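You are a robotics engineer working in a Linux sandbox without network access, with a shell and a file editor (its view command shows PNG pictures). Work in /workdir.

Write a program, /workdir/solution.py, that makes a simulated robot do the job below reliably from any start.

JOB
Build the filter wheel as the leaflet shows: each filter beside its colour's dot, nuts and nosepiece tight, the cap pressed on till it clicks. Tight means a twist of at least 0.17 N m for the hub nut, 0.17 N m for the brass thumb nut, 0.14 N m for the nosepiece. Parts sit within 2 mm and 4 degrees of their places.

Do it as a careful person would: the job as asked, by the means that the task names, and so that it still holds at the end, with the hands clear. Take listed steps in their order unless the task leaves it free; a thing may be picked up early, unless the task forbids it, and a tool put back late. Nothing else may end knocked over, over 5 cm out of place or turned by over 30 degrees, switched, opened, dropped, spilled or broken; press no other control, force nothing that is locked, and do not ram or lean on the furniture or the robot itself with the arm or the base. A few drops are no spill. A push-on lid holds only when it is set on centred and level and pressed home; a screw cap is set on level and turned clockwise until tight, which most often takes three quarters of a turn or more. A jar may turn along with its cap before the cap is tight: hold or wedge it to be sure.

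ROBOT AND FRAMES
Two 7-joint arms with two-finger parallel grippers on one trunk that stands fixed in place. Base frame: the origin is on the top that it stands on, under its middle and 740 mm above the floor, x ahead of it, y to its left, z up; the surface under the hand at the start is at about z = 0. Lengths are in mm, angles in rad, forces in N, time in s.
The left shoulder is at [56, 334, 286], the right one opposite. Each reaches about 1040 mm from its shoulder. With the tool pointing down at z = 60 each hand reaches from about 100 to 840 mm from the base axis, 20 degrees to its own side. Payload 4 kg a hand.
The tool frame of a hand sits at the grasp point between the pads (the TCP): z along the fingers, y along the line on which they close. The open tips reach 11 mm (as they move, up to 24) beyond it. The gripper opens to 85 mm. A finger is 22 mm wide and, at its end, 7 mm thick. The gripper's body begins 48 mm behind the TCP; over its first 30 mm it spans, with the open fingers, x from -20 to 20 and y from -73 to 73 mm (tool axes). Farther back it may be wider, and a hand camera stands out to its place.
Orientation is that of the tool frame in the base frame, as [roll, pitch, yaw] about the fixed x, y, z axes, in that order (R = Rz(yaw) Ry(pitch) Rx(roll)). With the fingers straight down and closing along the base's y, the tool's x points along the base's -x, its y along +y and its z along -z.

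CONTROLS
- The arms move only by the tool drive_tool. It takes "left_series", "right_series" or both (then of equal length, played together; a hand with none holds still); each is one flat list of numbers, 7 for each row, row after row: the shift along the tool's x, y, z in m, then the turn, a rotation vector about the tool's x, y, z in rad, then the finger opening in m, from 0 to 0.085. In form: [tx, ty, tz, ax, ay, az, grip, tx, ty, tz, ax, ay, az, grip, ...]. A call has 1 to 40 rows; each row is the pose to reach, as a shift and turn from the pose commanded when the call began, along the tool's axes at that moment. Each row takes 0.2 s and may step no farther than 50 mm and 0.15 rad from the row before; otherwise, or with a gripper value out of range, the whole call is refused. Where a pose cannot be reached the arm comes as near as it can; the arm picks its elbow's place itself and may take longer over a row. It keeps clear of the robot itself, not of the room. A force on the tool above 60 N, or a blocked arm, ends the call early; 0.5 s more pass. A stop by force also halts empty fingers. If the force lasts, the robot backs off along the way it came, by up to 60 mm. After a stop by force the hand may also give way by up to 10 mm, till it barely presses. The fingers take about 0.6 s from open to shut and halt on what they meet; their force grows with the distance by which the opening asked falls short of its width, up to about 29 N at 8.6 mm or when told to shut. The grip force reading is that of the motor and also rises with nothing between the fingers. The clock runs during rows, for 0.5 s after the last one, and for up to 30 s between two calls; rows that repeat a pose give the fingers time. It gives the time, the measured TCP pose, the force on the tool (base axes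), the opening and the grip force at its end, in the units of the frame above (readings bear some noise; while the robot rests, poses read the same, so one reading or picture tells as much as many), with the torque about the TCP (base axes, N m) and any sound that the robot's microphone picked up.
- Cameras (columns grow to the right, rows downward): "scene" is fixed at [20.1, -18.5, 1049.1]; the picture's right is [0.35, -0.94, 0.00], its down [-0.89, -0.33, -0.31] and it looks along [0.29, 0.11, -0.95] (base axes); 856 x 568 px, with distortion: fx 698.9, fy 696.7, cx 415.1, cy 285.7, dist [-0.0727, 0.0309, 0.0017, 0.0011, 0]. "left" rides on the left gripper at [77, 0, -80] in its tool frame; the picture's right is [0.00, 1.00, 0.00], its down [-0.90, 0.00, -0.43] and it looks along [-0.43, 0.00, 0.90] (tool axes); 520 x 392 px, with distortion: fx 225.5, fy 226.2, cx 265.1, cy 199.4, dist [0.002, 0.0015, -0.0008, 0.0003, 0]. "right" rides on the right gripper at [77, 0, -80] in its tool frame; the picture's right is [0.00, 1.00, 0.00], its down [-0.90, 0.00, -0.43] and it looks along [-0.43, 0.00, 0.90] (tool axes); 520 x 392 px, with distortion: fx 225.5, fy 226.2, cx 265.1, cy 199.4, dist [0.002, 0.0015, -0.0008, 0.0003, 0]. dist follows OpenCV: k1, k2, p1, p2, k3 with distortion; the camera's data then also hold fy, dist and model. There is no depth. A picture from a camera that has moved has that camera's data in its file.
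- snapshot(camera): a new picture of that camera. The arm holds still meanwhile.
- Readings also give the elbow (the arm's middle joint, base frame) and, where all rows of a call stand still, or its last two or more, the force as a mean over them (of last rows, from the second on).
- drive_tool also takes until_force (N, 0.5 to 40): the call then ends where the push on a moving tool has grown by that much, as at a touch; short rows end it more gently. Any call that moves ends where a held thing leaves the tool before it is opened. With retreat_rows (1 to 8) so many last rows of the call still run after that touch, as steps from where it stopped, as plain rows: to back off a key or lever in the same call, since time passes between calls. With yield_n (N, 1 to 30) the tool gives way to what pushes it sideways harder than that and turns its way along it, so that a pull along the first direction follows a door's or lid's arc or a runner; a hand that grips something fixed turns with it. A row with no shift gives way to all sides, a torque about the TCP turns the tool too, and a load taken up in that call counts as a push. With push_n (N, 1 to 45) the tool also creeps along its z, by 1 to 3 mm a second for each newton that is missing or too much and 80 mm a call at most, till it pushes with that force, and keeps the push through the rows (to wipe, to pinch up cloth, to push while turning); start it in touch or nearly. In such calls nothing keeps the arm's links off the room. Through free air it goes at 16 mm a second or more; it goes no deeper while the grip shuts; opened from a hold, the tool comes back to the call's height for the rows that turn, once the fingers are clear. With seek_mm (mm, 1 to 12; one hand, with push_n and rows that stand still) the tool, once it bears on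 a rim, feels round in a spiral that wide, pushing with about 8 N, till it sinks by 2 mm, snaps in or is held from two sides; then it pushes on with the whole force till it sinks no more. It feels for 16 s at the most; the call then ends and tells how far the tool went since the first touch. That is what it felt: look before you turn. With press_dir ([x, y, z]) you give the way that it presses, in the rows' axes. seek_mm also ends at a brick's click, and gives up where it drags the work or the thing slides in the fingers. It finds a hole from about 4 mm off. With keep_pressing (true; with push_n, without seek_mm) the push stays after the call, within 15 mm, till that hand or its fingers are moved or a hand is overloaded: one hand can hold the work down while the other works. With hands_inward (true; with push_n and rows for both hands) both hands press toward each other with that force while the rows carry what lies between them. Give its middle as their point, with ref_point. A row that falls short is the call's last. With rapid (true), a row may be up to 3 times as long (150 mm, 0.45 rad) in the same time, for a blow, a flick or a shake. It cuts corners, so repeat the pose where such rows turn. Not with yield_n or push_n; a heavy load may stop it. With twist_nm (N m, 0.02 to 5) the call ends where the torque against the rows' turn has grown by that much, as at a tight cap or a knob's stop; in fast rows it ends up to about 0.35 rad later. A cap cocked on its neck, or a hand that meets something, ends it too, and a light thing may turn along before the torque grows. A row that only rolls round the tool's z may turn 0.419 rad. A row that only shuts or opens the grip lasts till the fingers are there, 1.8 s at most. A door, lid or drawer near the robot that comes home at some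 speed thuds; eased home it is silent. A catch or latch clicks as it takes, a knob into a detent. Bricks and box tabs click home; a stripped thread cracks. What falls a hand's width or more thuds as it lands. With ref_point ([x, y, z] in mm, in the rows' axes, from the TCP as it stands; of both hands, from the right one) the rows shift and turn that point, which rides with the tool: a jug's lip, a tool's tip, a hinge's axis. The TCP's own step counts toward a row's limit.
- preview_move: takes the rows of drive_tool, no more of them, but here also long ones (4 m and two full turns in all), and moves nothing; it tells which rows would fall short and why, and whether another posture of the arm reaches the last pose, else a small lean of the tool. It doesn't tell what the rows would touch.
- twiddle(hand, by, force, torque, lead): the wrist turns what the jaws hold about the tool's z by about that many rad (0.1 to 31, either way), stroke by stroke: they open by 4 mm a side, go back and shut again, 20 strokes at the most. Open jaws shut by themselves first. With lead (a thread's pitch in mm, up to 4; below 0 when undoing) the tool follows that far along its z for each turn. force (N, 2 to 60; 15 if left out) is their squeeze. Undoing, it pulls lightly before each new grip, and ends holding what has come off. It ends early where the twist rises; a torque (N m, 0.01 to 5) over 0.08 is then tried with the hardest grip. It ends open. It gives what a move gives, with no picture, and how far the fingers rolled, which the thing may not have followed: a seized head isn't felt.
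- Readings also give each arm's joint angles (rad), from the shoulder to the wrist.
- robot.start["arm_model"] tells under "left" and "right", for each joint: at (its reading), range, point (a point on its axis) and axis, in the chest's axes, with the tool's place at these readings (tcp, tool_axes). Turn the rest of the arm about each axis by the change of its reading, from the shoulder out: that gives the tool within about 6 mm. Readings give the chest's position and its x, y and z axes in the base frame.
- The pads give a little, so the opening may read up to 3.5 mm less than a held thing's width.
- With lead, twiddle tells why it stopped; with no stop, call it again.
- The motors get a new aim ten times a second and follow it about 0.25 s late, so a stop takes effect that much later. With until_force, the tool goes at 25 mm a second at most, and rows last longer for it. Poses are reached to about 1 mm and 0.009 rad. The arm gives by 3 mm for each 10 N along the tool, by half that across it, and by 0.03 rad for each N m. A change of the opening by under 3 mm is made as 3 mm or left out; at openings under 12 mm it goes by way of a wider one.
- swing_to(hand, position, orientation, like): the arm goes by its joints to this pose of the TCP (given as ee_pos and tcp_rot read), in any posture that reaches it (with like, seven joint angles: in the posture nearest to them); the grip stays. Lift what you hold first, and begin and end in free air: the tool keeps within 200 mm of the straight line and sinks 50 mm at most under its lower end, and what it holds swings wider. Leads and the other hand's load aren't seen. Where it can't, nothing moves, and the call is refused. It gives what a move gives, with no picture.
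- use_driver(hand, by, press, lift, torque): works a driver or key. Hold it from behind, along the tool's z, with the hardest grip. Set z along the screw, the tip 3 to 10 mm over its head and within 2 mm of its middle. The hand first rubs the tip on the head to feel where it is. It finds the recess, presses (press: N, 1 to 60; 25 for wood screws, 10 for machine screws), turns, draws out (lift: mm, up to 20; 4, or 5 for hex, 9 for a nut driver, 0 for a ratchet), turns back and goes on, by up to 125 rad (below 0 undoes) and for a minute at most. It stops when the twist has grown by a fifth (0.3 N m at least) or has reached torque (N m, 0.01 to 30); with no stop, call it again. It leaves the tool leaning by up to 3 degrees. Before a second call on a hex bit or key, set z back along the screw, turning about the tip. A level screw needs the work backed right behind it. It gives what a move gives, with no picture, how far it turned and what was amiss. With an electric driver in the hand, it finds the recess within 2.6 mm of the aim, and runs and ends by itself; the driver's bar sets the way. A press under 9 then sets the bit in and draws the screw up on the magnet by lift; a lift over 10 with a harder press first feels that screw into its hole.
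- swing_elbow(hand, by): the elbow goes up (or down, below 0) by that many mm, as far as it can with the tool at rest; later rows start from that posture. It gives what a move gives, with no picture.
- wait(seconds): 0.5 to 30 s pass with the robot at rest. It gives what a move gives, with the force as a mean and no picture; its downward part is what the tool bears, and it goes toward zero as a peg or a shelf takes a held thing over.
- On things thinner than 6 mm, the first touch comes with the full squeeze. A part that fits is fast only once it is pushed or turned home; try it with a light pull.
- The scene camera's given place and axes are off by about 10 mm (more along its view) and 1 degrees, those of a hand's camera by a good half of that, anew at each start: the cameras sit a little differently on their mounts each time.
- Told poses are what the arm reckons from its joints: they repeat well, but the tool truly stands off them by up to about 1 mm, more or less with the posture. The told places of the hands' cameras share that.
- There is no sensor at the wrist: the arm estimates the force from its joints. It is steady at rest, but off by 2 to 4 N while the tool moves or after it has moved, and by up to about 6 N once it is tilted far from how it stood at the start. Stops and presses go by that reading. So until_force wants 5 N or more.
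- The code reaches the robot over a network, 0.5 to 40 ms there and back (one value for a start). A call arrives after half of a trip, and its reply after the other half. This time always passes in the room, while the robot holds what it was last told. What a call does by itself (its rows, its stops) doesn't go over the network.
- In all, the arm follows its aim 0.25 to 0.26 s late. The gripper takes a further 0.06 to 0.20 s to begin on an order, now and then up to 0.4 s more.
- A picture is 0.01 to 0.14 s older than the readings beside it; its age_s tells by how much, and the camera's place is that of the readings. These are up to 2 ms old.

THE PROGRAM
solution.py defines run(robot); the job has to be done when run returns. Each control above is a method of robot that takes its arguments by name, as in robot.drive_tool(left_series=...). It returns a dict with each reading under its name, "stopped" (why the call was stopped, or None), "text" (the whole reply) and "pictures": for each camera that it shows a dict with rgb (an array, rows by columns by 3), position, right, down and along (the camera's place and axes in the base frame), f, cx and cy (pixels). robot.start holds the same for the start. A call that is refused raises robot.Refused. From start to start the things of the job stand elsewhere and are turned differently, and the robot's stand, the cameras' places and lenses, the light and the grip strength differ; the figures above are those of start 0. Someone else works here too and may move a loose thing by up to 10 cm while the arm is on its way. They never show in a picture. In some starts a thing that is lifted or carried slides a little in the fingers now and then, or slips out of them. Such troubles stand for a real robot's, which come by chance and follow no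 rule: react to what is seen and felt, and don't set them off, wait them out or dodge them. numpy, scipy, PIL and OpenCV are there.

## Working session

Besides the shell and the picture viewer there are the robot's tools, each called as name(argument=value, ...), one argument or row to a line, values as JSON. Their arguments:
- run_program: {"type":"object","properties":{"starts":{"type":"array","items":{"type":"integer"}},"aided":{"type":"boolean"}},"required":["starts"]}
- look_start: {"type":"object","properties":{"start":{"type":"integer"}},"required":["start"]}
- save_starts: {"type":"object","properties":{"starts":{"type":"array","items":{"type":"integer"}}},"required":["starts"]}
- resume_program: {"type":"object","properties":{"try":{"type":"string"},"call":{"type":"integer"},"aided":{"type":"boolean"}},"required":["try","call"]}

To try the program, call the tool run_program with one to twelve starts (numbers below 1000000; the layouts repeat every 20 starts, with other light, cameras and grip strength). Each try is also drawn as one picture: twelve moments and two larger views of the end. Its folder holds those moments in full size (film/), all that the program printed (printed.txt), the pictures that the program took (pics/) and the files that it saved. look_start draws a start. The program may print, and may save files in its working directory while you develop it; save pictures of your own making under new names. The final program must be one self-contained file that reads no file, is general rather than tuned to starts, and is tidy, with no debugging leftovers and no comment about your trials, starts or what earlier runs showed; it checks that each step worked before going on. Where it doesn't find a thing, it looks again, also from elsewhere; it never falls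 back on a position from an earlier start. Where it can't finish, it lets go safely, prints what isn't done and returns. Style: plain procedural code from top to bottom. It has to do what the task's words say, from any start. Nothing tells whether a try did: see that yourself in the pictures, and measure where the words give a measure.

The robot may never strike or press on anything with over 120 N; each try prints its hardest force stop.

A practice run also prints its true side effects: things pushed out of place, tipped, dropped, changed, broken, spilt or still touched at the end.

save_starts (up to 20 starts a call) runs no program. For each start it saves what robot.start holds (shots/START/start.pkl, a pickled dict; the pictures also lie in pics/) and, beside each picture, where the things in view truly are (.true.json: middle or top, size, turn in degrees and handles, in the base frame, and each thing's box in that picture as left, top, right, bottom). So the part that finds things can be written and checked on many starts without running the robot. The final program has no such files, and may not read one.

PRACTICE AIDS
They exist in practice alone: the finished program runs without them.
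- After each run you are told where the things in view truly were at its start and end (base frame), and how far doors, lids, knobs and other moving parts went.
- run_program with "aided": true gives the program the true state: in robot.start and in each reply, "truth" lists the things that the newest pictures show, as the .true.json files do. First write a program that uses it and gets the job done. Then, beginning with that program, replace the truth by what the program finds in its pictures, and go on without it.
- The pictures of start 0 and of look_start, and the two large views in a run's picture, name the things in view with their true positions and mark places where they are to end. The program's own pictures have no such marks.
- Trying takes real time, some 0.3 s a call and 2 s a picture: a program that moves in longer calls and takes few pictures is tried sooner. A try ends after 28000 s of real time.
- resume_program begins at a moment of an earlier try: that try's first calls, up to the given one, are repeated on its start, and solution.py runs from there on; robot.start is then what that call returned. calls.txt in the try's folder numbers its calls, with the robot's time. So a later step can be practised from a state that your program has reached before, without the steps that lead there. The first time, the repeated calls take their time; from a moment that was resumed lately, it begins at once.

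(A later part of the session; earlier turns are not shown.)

View /workdir/v/a.png

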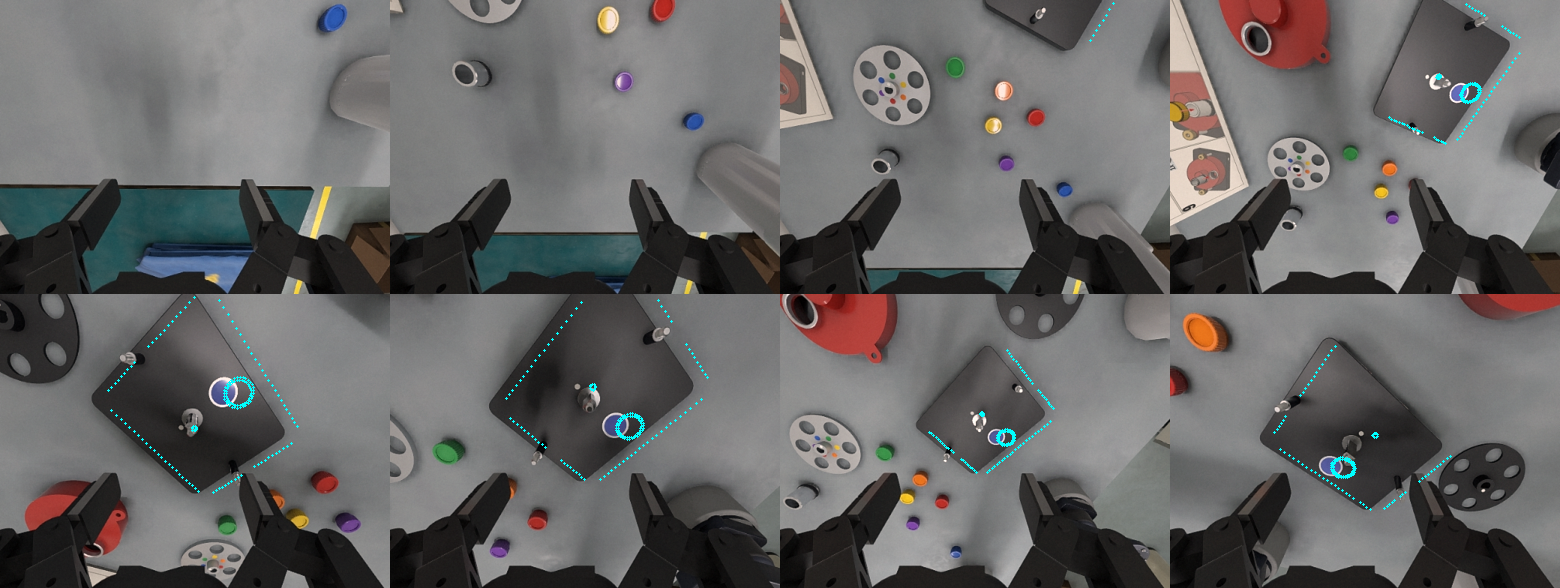

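```bash
cd /workdir && ls && wc -l src/*.py && cat src/10_head.py src/20_plan.py
```

```text
__pycache__
dev
mk.sh
pics
runs
shots
solution.py
src
src_016
src_018
src_021
start0
v
  139 src/10_head.py
  367 src/20_plan.py
  121 src/30_move.py
  351 src/40_see.py
   90 src/45_fallen.py
  191 src/50_know.py
  424 src/60_work.py
 1683 total
"""Builds the filter wheel with two arms and their hand cameras.

Lengths are in mm, angles in rad. A pose is a 4 x 4 matrix in the base frame. A part's own
frame has its origin in the middle of its foot; the keyed parts have the shaft's flat towards +y.
"""
import cv2
import numpy as np
from scipy.spatial.transform import Rotation

# ---------------------------------------------------------------- the robot

HANDS = ("left", "right")
OTHER = {"left": "right", "right": "left"}
SIDE = {"left": 1, "right": -1}
SHOULDER = {hand: np.array([60.0, 335.0 * SIDE[hand], 286.0]) for hand in HANDS}
UPPER_ARM, FOREARM, WRIST_TO_TCP = 421.0, 314.0, 309.0
# The robot's columns and mast as upright cylinders: x, y, radius, bottom, top.
ROBOT_BULK = np.array([(60, 332, 52, 0, 700), (60, -332, 52, 0, 700), (0, 0, 53, 0, 75),
                       (44, 0, 38, 75, 108), (0, 0, 32, 75, 200), (-40, 0, 32, 200, 330),
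                       (-75, 0, 32, 330, 480)], float)
# The corners of the stretch of table on which parts are looked for.
TABLE = ((20, -620), (700, 620))
# The room's edge: no wall on the right is nearer than this y, no leaflet leans at the back nearer than this x.
WALL, LEAFLET_FOOT = -500, 460

# ---------------------------------------------------------------- the parts

FILTERS = {"red filter": -90, "orange filter": -30, "yellow filter": 30,
           "green filter": 90, "blue filter": 150, "purple filter": 210}
# The hues of the coloured parts (of the base: its window) and their leeway, in degrees.
HUE = {"red filter": (2, 10), "orange filter": (23, 11), "yellow filter": (48, 13), "green filter": (123, 30),
       "blue filter": (-138, 24), "purple filter": (-86, 24), "cap": (48, 13), "thumb nut": (42, 18),
       "cover": (3, 12), "base": (-125, 25)}
# Each part as upright cylinders in its own frame, its body first: x, y, radius, bottom, top.
BULK = {name: np.array(pieces, float) for name, pieces in {
    "base": [(x * (82 - r), y * (68 - r), r, 0, 18) for r in (66, 48, 30, 14) for x in (-1, 1) for y in (-1, 1)]
    + [(x, 0, *piece) for x in (-72, 0, 72) for piece in ((6, 18, 51), (3.5, 51, 61))],
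    "carousel": [(0, 0, 58, 0, 6), (0, 0, 11, 6, 18)],
    "keeper": [(0, 0, 56, 0, 3), (0, 0, 11, 3, 13)],
    "cover": [(0, 0, 63, 0, 28), (0, 0, 17, 28, 48.5), (0, -40, 18, 28, 33.5), (72, 0, 9, 0, 28), (-72, 0, 9, 0, 28)],
    "hub nut": [(0, 0, 11, 3.5, 11), (0, 0, 8, 0, 3.5)],
    "thumb nut": [(0, 0, 11, 4, 12), (0, 0, 8, 0, 4)],
    "nosepiece": [(0, 0, 15.5, 12, 40), (0, 0, 18, 4.2, 12), (0, 0, 14.5, 0, 4.2)],
    "cap": [(0, 0, 19, 0, 14)],
    **{name: [(0, 0, 14, 5, 16.5), (0, 0, 11.8, 0, 5)] for name in FILTERS},
}.items()}
# Where the fingers take a part: its width there, and the height of their tips over its foot.
GRIP = {"carousel": (22, 7.5), "keeper": (22, 4), "cover": (34, 35), "hub nut": (22, 2),
        "thumb nut": (22, 2.5), "nosepiece": (31, 25), "cap": (38, 3),
        **{name: (28, 6.5) for name in FILTERS}}
# The leaflet's steps: the part, the part that it goes onto, and its place there (x, y, z, turn).
STEPS = [("carousel", "base", (0, 0, 20, 0))]
STEPS += [(name, "carousel", (40 * np.cos(turn), 40 * np.sin(turn), 1, turn)) for name, turn in
          [(colour + " filter", np.radians(FILTERS[colour + " filter"]))
           for colour in ("red", "orange", "yellow", "purple", "blue", "green")]]
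STEPS += [("keeper", "base", (0, 0, 38, 0)), ("hub nut", "base", (0, 0, 50.7, 0)), ("cover", "base", (0, 0, 18, 0)),
          ("thumb nut", "cover", (72, 0, 28, 0)), ("thumb nut", "cover", (-72, 0, 28, 0)),
          ("nosepiece", "cover", (0, -40, 29.3, 0)), ("cap", "nosepiece", (0, 0, 28.5, 0))]
# How far above its place a part first meets its mate, and where it rests before it is screwed or pressed home.
ENTRY = {"carousel": (31, 0), "keeper": (13, 0), "cover": (15, 0), "hub nut": (10.5, 5.5), "thumb nut": (12, 5.5),
         "nosepiece": (5, 2.5), "cap": (11.5, 1.5), **{name: (5, 0) for name in FILTERS}}
# The twist that makes the threaded parts tight, in N m, and the pitch of their threads.
TIGHT = {"hub nut": 0.17, "thumb nut": 0.17, "nosepiece": 0.14}
PITCH = 0.85

# ---------------------------------------------------------------- what the program knows

readings = {}                                     # the robot's newest readings
sounds = []                                       # what the microphone has picked up
opening = {hand: 85.0 for hand in HANDS}          # the opening asked of each gripper
offset = {hand: np.zeros(3) for hand in HANDS}    # what makes the arms agree on where the base is
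mount = {}                                        # each camera's pose in its tool frame
balance = {}                                      # the gains that make the table grey, by camera
held = {hand: None for hand in HANDS}             # (name, pose in the tool frame)
breadth = {}                                      # each held part's width between the fingers
sighting = {}                                     # where the camera saw each held part when it was taken
things = []                                       # the loose parts: name, pose, lost, failed grasps
fitted = []                                       # the parts on the base: (name, pose on the base)


class Slipped(Exception):
    """The held part has left the fingers."""


# ---------------------------------------------------------------- geometry

def wrap(angle):
    return (angle + np.pi) % (2 * np.pi) - np.pi


def frame(position=(0, 0, 0), turn=(0, 0, 0)):
    pose = np.eye(4)
    pose[:3, :3] = cv2.Rodrigues(np.array(turn, float))[0]
    pose[:3, 3] = position
    return pose


def upright(x, y, z=0.0, yaw=0.0):
    return frame((x, y, z), (0, 0, yaw))


def shifted(pose, shift):
    return frame(shift) @ pose


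def apply(pose, points):
    return points @ pose[:3, :3].T + pose[:3, 3]


def heading(pose):
    return np.arctan2(pose[1, 0], pose[0, 0])


def tilt_of(pose):
    return np.arccos(np.clip(pose[2, 2], -1, 1))


def standing(pose):
    return pose[2, 3] < 4 and tilt_of(pose) < 0.04


def turn_of(pose):
    return Rotation.from_matrix(pose[:3, :3]).as_rotvec()


def apart(one, other):
    return np.linalg.norm(one[:2, 3] - other[:2, 3])


def tool_down(position, yaw, lean=0.0):
    """The tool with its fingers down and its camera towards yaw; the wrist leans that way too."""
    return frame(position, (0, 0, yaw)) @ frame(turn=(0, lean, 0)) @ np.diag([1.0, -1, -1, 1])


def tip_reach(width):
    """How far the finger tips stand beyond the TCP at this opening."""
    return np.sqrt(57.5 ** 2 - (width / 2 - 5.5) ** 2) - 33


# ---------------------------------------------------------------- reach and clearance

def wrist_of(hand, pose):
    """Where the wrist is for a tool pose, seen from the shoulder."""
    return pose[:3, 3] - WRIST_TO_TCP * pose[:3, 2] - SHOULDER[hand]


def bearing(vector):
    return np.arctan2(vector[1], vector[0])


def twist(hand, pose):
    """How far the wrist is rolled from its middle, where the camera faces away from the shoulder."""
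    return wrap(heading(pose) - bearing(wrist_of(hand, pose)))


def arm_shape(hand, pose):
    """The elbow-up joint angles for a tool pose (roughly), and how far the wrist is from the shoulder."""
    wrist = wrist_of(hand, pose)
    span, way = np.linalg.norm(wrist), bearing(wrist)
    side = np.clip(span, 110, 730)
    bend = np.pi - np.arccos((UPPER_ARM ** 2 + FOREARM ** 2 - side ** 2) / (2 * UPPER_ARM * FOREARM))
    lift = np.arccos(wrist[2] / span) - np.arccos((UPPER_ARM ** 2 + side ** 2 - FOREARM ** 2) / (2 * UPPER_ARM * side))
    forearm = [np.sin(lift + bend) * np.cos(way), np.sin(lift + bend) * np.sin(way), np.cos(lift + bend)]
    flex = np.arccos(np.clip(pose[:3, 2] @ forearm, -1, 1))
    return np.array([-SIDE[hand] * way, lift, 0, bend, 0, flex, -SIDE[hand] * twist(hand, pose)]), span


def in_reach(hand, pose, spare=0.0):
    """Whether the arm has a pose within its joints' ranges; the tool can lean far only in the arm's own plane."""
    joints, span = arm_shape(hand, pose)
    outward, sideways, _ = pose[:3, 2] @ upright(0, 0, 0, bearing(wrist_of(hand, pose)))[:3, :3]
    return (252 + spare < span < 705 - spare and joints[5] < 1.95 and abs(joints[6]) < 2.75
            and abs(sideways) + 0.75 * min(outward, 0) < 0.3)


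def hand_balls(width):
    """The gripper, its camera and the wrist as balls in the tool frame: x, y, z, radius."""
    tip, half = tip_reach(width), width / 2
    balls = [(0, 0, -80, 40), (0, 0, -130, 46), (0, 0, -190, 46), (0, 0, -250, 46), (0, 0, -309, 52),
             (80, 0, -84, 25), (48, 0, -92, 18), (50, 22, -168, 36), (50, -22, -168, 36)]
    for sign in (1, -1):
        balls += [(x, sign * (half + 3.5), tip - back, 5.5) for x in (-6, 6) for back in (5.5, 16, 27)]
        balls += [(0, sign * (half + 13), tip - 50, 14), (0, sign * (0.45 * half + 35), -48, 20)]
    return np.array(balls, float)


def part_balls(name, grasp):
    """The rims of a held part as balls in the tool frame."""
    rims = [(x + (radius - 2) * np.cos(angle), y + (radius - 2) * np.sin(angle), z)
            for x, y, radius, bottom, top in BULK[name] for z in (bottom + 2, top - 2) for angle in np.arange(12) * np.pi / 6]
    return np.c_[apply(grasp, np.array(rims)), np.full(len(rims), 2.0)]


def height_of(name):
    return BULK[name][:, 4].max()


def bulk_of(name, pose):
    """Upright cylinders round the pieces of a part, however it lies."""
    x, y, radius, bottom, top = BULK[name].T
    middles, length = apply(pose, np.c_[x, y, (bottom + top) / 2]), (top - bottom) / 2
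    tilt = np.hypot(*pose[:2, 2])
    half = radius * tilt + length * abs(pose[2, 2])
    return np.c_[middles[:, :2], np.hypot(radius, length * tilt), middles[:, 2] - half, middles[:, 2] + half]


def middle_of(name, pose):
    return pose[:3, 3] + pose[:3, 2] * height_of(name) / 2


def bottom_of(name, pose):
    return bulk_of(name, pose)[:, 3].min()


def scene(but=None):
    """The name and pose of all that stands on the table or on the base."""
    parts = [(thing["name"], thing["pose"]) for thing in things if thing is not but]
    return parts + [(name, pose @ place) for base, pose in parts if base == "base" for name, place in fitted]


def obstacles(but=None):
    return np.vstack([ROBOT_BULK] + [bulk_of(name, pose) for name, pose in scene(but)])


def gaps(points, bulk):
    """How far each point is from the nearest of the cylinders."""
    across = np.linalg.norm(points[:, None, :2] - bulk[:, :2], axis=2) - bulk[:, 2]
    along = np.maximum(bulk[:, 3] - points[:, 2:], points[:, 2:] - bulk[:, 4])
    return (np.hypot(np.maximum(across, 0), np.maximum(along, 0)) + np.minimum(np.maximum(across, along), 0)).min(1)


def clearance(poses, balls, bulk):
    """The least gap between the balls, carried through the poses, and the cylinders."""
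    return (gaps(np.vstack([apply(pose, balls[:, :3]) for pose in poses]), bulk) - np.tile(balls[:, 3], len(poses))).min()


def beyond(points, radii=0.0):
    """How far balls reach into the room's edge: the wall on the right, the leaflet leaning at the back."""
    x, y, z = points.T
    return radii + np.maximum(WALL - y, np.minimum(x - 0.7 * z - LEAFLET_FOOT, 330 - np.abs(y)))


def trespass(pose, balls):
    return max(beyond(apply(pose, balls[:, :3]), balls[:, 3]).max(), 0)


def sweep(hand, start, end, step=32.0, detour=(0, 0)):
    """Poses from start to end, round the shoulder, with the wrist rolling through its middle."""
    ends = []
    for pose in (start, end):
        out = pose[:2, 3] - SHOULDER[hand][:2]
        yaw = bearing(out) + wrap(heading(pose) - twist(hand, pose) - bearing(out)) + twist(hand, pose)
        lean = turn_of(np.linalg.inv(tool_down((0, 0, 0), yaw)) @ pose)
        ends.append(np.r_[np.linalg.norm(out), bearing(out), pose[2, 3], yaw, lean])
    change = ends[1] - ends[0]
    length = np.linalg.norm([change[0], change[1] * max(ends[0][0], ends[1][0]), change[2]])
    turning = abs(change[3]) + np.linalg.norm(change[4:])
    count = int(np.ceil(max((length + 2 * np.linalg.norm(detour)) / step, turning / 0.12, 1)))
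    poses = []
    for share in np.arange(1, count + 1) / count:
        radius, way, z, yaw, *lean = ends[0] + change * share
        place = SHOULDER[hand][:2] + radius * np.array([np.cos(way), np.sin(way)])
        poses.append(tool_down((*(place + np.sin(np.pi * share) * np.array(detour)), z), yaw) @ frame(turn=lean))
    return poses


def line(start, end, step=32.0):
    """Poses on the straight way from start to end."""
    shift, turn = end[:3, 3] - start[:3, 3], turn_of(np.linalg.inv(start) @ end)
    count = int(np.ceil(max(np.linalg.norm(shift) / step, np.linalg.norm(turn) / 0.12, 1)))
    return [shifted(start, shift * k / count) @ frame(turn=turn * k / count) for k in range(1, count + 1)]


def loaded_balls(hand):
    balls = hand_balls(opening[hand])
    return np.vstack([balls, part_balls(*held[hand])]) if held[hand] else balls


def headroom(hand, pose):
    """How far the hand has to rise from this pose to pass, with its load, over all parts."""
    balls = loaded_balls(hand)
    ceiling = max([61.0] + list(obstacles()[len(ROBOT_BULK):, 4])) + 12
    return max(ceiling - (apply(pose, balls[:, :3])[:, 2] - balls[:, 3]).min(), 0)


def high_route(hand, start, goal):
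    """A way over the top of all parts; near the mast and the columns it comes in from the front."""
    balls, bulk = loaded_balls(hand), obstacles()
    overs = []
    for pose in (start, goal):
        rise = headroom(hand, pose)
        overs.append([shifted(pose, (0, 0, rise)), shifted(pose, (0.7 * rise, 0, rise)),
                      shifted(pose, (max(240 - pose[0, 3], 0), 0, rise))])
    best = None
    for leave, arrive in sorted(np.ndindex(3, 3), key=sum):
        first, last = overs[0][leave], overs[1][arrive]
        up = line(start, overs[0][min(leave, 1)]) + (line(overs[0][1], first) if leave == 2 else [])
        down = (line(last, overs[1][1]) if arrive == 2 else []) + line(overs[1][min(arrive, 1)], goal)
        way = up + sweep(hand, first, last) + down
        gap = min(clearance(way, balls, ROBOT_BULK), 20)
        if leave or arrive:
            gap = min(gap, 20 + clearance(way, balls, bulk)) - 1
        gap -= 50 * (not all(in_reach(hand, pose, -6) for pose in way))
        if best is None or gap > best[0]:
            best = gap, way
        if gap >= 19:
            break
    return best[1]


def lowest_pass(hand, pose, bulk):
    """The least height of the TCP at which the hand and its load, turned as in this pose, pass over what stands there."""
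    name, grasp = held[hand]
    balls, pieces = hand_balls(opening[hand]), bulk_of(name, pose @ grasp)
    centres = apply(pose, balls[:, :3])
    discs = np.vstack([np.c_[centres[:, :2], balls[:, 3], centres[:, 2] - balls[:, 3]], pieces[:, :4]])
    under = np.linalg.norm(discs[:, None, :2] - bulk[:, :2], axis=2) < discs[:, None, 2] + bulk[:, 2] + 9
    over_table = height_of(name) - GRIP[name][1] + 5 - pieces[:, 3].min()
    return pose[2, 3] + np.where(under, bulk[:, 4] + 8 - discs[:, None, 3], over_table).max(initial=over_table)


def low_route(hand, start, goal):
    """A way that keeps the load low and, where it can, takes it round the other parts; None if there is none."""
    balls, bulk = loaded_balls(hand), obstacles()[len(ROBOT_BULK):]
    deepest = max(trespass(start, balls), trespass(goal, balls)) + 3
    nearest = min(clearance([start, goal], balls, ROBOT_BULK) - 2, 15)
    options = []
    for detour in np.ndindex(5, 5):
        way = [start] + sweep(hand, start, goal, 20, min(apart(start, goal) / 4, 55) * (np.array(detour) - 2))
        floors = np.array([lowest_pass(hand, pose, bulk) for pose in way])
        floors[[0, -1]] = np.maximum(floors[[0, -1]], (start[2, 3], goal[2, 3]))
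        rows_off = np.abs(np.subtract.outer(np.arange(len(way)), np.arange(len(way))))
        heights = (floors - 20 * np.maximum(rows_off - 1, 0)).max(1)
        way = [shifted(pose, (0, 0, height - pose[2, 3])) for pose, height in zip(way, heights)]
        steps = [apart(one, other) for one, other in zip(way, way[1:])]
        options.append((np.dot(steps, [(pose @ held[hand][1])[2, 3] for pose in way[1:]]), way))
    for _, way in sorted(options, key=lambda option: option[0]):
        if all(in_reach(hand, pose, -6) and trespass(pose, balls) < deepest for pose in way):
            if clearance(way, balls, ROBOT_BULK) > nearest:
                return line(start, way[0], 20) + way[1:] + line(way[-1], goal, 20)
    return None


def route(hand, start, goal):
    """A load is carried low, so that it has not far to fall, provided that all that stands in its way is known."""
    return held[hand] and not missing() and low_route(hand, start, goal) or high_route(hand, start, goal)


# ---------------------------------------------------------------- choosing a hand and a grasp

WIDER, LOOSER = 20, 7                      # how much the fingers open beyond a part's width to take it and to let go
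LEANS = (0, 6, 12, 18, 24, 30, 35, 40, -10, -20)   # in degrees; leaning out, a hand reaches nearer to its own shoulder


def grasp_pose(name, pose, yaw, lean=0.0):
    """The tool's pose with its finger tips beside the part."""
    width, height = GRIP[name]
    aside = np.clip(20 * lean, -6, 6)
    tips = pose[:3, 3] + (0, 0, height + (11 - abs(aside)) * abs(np.sin(lean)))
    return tool_down(tips, yaw, lean) @ frame((-aside, 0, -tip_reach(width)))


def grasp_cost(hand, goal, width, bulk, least_gap=1.5):
    """How awkward it is to bring the fingers, opened to this width, down to the goal."""
    way = [shifted(goal, (0, 0, rise)) for rise in (0, 15, 35, 70)]
    if not (in_reach(hand, way[0]) and in_reach(hand, way[-1])):
        return np.inf
    balls = hand_balls(width)
    gap = clearance(way, balls, bulk)
    if gap < least_gap or trespass(goal, balls) > 100:
        return np.inf
    return (0.5 * twist(hand, goal) ** 2 + 8 / gap + trespass(goal, balls) / 15 + max(arm_shape(hand, goal)[1] - 600, 0) / 50
            + max(-SIDE[hand] * goal[1, 3] - 120, 0) / 100)


def best_grasp(hand, thing, goal, leans=(0,), keep_turn=False):
    """The cheapest way for a hand to take a thing to the goal.

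    Gives its cost, the hand, the tool's lean, and the tool's yaw at the thing and at the goal.
    With keep_turn the thing has to arrive turned as the goal is.
    """
    name, start = thing["name"], thing["pose"]
    width, bulk = GRIP[name][0], obstacles(but=thing)
    turns = np.radians(np.arange(0, 360, 15))
    takes, gives = heading(start) + turns, heading(goal) + turns
    penalty = sum(4 + 2 * np.cos(takes - yaw) for failed, yaw in thing["failed"] if failed == hand)
    best = (np.inf, hand, 0, 0, 0)
    for lean in np.radians(leans):
        taking = [grasp_cost(hand, grasp_pose(name, start, yaw, lean), width + WIDER, bulk) for yaw in takes]
        taking = np.array(taking) + penalty + 6 * abs(lean)
        if taking.min() < best[0]:
            giving = [grasp_cost(hand, grasp_pose(name, goal, yaw, lean), width + LOOSER, bulk) for yaw in gives]
            costs = np.add.outer(taking, giving)
            if keep_turn:
                costs[~np.eye(len(turns), dtype=bool)] = np.inf
            take, give = np.unravel_index(costs.argmin(), costs.shape)
            best = min(best, (costs[take, give], hand, lean, takes[take], gives[give]))
    return best


def free_spots(name, near, but=None):
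    """Places on the table with room for the part and the fingers, the handiest first."""
    spots = np.array([(x, y) for x in range(170, 591, 20) for y in range(-400, 441, 20)], float)
    bulk = obstacles(but)
    radius = (np.hypot(*BULK[name].T[:2]) + BULK[name][:, 2]).max()
    room = (np.linalg.norm(spots[:, None] - bulk[:, :2], axis=2) - bulk[:, 2]).min(1) - radius
    room = np.minimum(room, LEAFLET_FOOT + 15 - radius - spots[:, 0] + 3 * np.maximum(np.abs(spots[:, 1]) - 330, 0))
    ranks = np.linalg.norm(spots - near[:2, 3], axis=1) - 5 * np.minimum(room, 45)
    return [upright(*spots[index]) for index in np.argsort(ranks) if room[index] > 12]


def plan(thing, seat):
    """How to take a thing to its seat: a grasp, and a free spot if it has to be set down and taken anew on the way."""
    keyed = thing["name"] in KEYED
    options = [(best_grasp(hand, thing, seat, keep_turn=keyed), None) for hand in HANDS]
    if min(grasp[0] for grasp, _ in options) > 12:
        for spot in free_spots(thing["name"], seat, but=thing)[:120:6]:
            onward = min(best_grasp(hand, {**thing, "pose": spot, "failed": []}, seat, keep_turn=keyed)[0] for hand in HANDS)
            if onward < 12 and apart(spot, thing["pose"]) > 30:
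                cost, *grasp = min(best_grasp(hand, thing, spot, LEANS) for hand in HANDS)
                options.append(((cost + onward + 3, *grasp), spot))
                if sum(np.isfinite(grasp[0]) for grasp, _ in options[2:]) == 3:
                    break
    return min(options, key=lambda option: option[0][0])


# ---------------------------------------------------------------- planning to stand a fallen part up

STEEPEST = (-60, 25)                       # how far the tool leans either way to set a part down, in degrees


def tip_corners(pose, width):
    return apply(pose, np.array([(x, y * (width / 2 + 3), tip_reach(width)) for x in (-11, 11) for y in (-1, 1)]))


def pad_cover(tip, points):
    """How well the pads cover a line, given by its points in the tool frame, in square mm."""
    depth = np.minimum(11 - np.abs(points[:, 0]), tip - points[:, 2])
    return np.clip(depth, 0, 4).mean() * np.linalg.norm(points[-1] - points[0])


def turning_lean(grasp):
    """The tool's lean that has a held part most nearly upright, and the tilt that is left, in degrees."""
    upright_at = np.degrees(np.arctan2(-grasp[0, 2], -grasp[2, 2]))
    lean = np.clip(upright_at, *STEEPEST)
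    return lean, abs(upright_at - lean)


def rescue_grasps(hand, thing):
    """The ways to take a part however it lies, across its axis or by its faces: cost, hand, tool pose and width."""
    name, pose = thing["name"], thing["pose"]
    _, _, radius, bottom, top = BULK[name][int(name in KEYED)]
    bulk, axis, options = obstacles(but=thing), pose[:3, 2], []
    for yaw in bearing(axis) + np.radians(np.arange(0, 360, 15)):
        endways = abs(axis @ (-np.sin(yaw), np.cos(yaw), 0))
        if endways < 0.3:
            width, middle, line_of_touch = 2 * radius, pose[:3, 3] + axis * (bottom + top) / 2, axis * (top - bottom) / 2
        elif endways > 0.9 and name not in KEYED:
            width, middle, line_of_touch = height_of(name), middle_of(name, pose), np.array([0, 0, 0.7 * radius])
        else:
            continue
        contacts = middle + np.outer(np.linspace(-1, 1, 9), line_of_touch)
        penalty = sum(4 + 2 * np.cos(yaw - failed) for other, failed in thing["failed"] if other == hand)
        for lean in np.radians((-15, 0, 15, 25, 35)):
            for aside, depth in np.mgrid[-8:9:4, 0:7:2].reshape(2, -1).T:
                goal = tool_down(middle, yaw, lean) @ frame((aside, 0, depth - tip_reach(width)))
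                back, corners = np.linalg.inv(goal), tip_corners(goal, width)
                cover = pad_cover(tip_reach(width), apply(back, contacts))
                over_disc = name not in KEYED or apply(np.linalg.inv(pose), corners)[:, 2].min() > bottom + 0.8
                if cover > 6 and corners[:, 2].min() > 1.5 and over_disc:
                    left = turning_lean(back @ pose)[1]
                    cost = np.interp(left, (0, 25, 40, 90, 120), (0, 0.5, 3, 10, 20)) + 10 * endways if endways < 0.3 else 24 - 10 * endways
                    cost += penalty + 40 / cover + abs(aside) / 8 + abs(lean) + grasp_cost(hand, goal, width + 12, bulk, 0.7)
                    options.append((cost, hand, goal, width))
    return [option for option in options if np.isfinite(option[0])]


def turning_way(hand, name, grasp, width, spot):
    """Poses over a spot, from the tool upright to its lean for setting the part down; the part stays a little over the table."""
    lean = np.radians(turning_lean(grasp)[0] if abs(grasp[1, 2]) < 0.5 else 0)
    way = []
    for share in np.linspace(0, 1, int(abs(lean) / 0.11) + 2):
        pose = tool_down((0, 0, 0), bearing(spot[:3, 3] - SHOULDER[hand]), share * lean)
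        lowest = min(bottom_of(name, pose @ grasp), tip_corners(pose, width)[:, 2].min())
        way.append(shifted(pose, (*(spot[:2, 3] - middle_of(name, pose @ grasp)[:2]), 12 - lowest)))
    return way


def plan_rescue(thing):
    """A hand, its grasp and the width there, and the way over a free spot by which it stands the thing up; or None."""
    name, bulk = thing["name"], obstacles(but=thing)
    spots, best = free_spots(name, thing["pose"], but=thing), (np.inf, None)
    for hand in HANDS:
        for cost, _, goal, width in sorted(rescue_grasps(hand, thing), key=lambda option: option[0])[:3]:
            balls = hand_balls(width + 12)
            for spot in spots:
                way = turning_way(hand, name, np.linalg.inv(goal) @ thing["pose"], width, spot)
                down = shifted(way[-1], (0, 0, -12))
                if (in_reach(hand, way[0], 25) and in_reach(hand, down, 28) and trespass(way[0], balls) < 1
                        and clearance(way + [down], balls, bulk) > 10):
                    total = cost + apart(spot, thing["pose"]) / 100
                    best = min(best, (total, (hand, goal, width, way)), key=lambda option: option[0])
                    break
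    return best[1]
```

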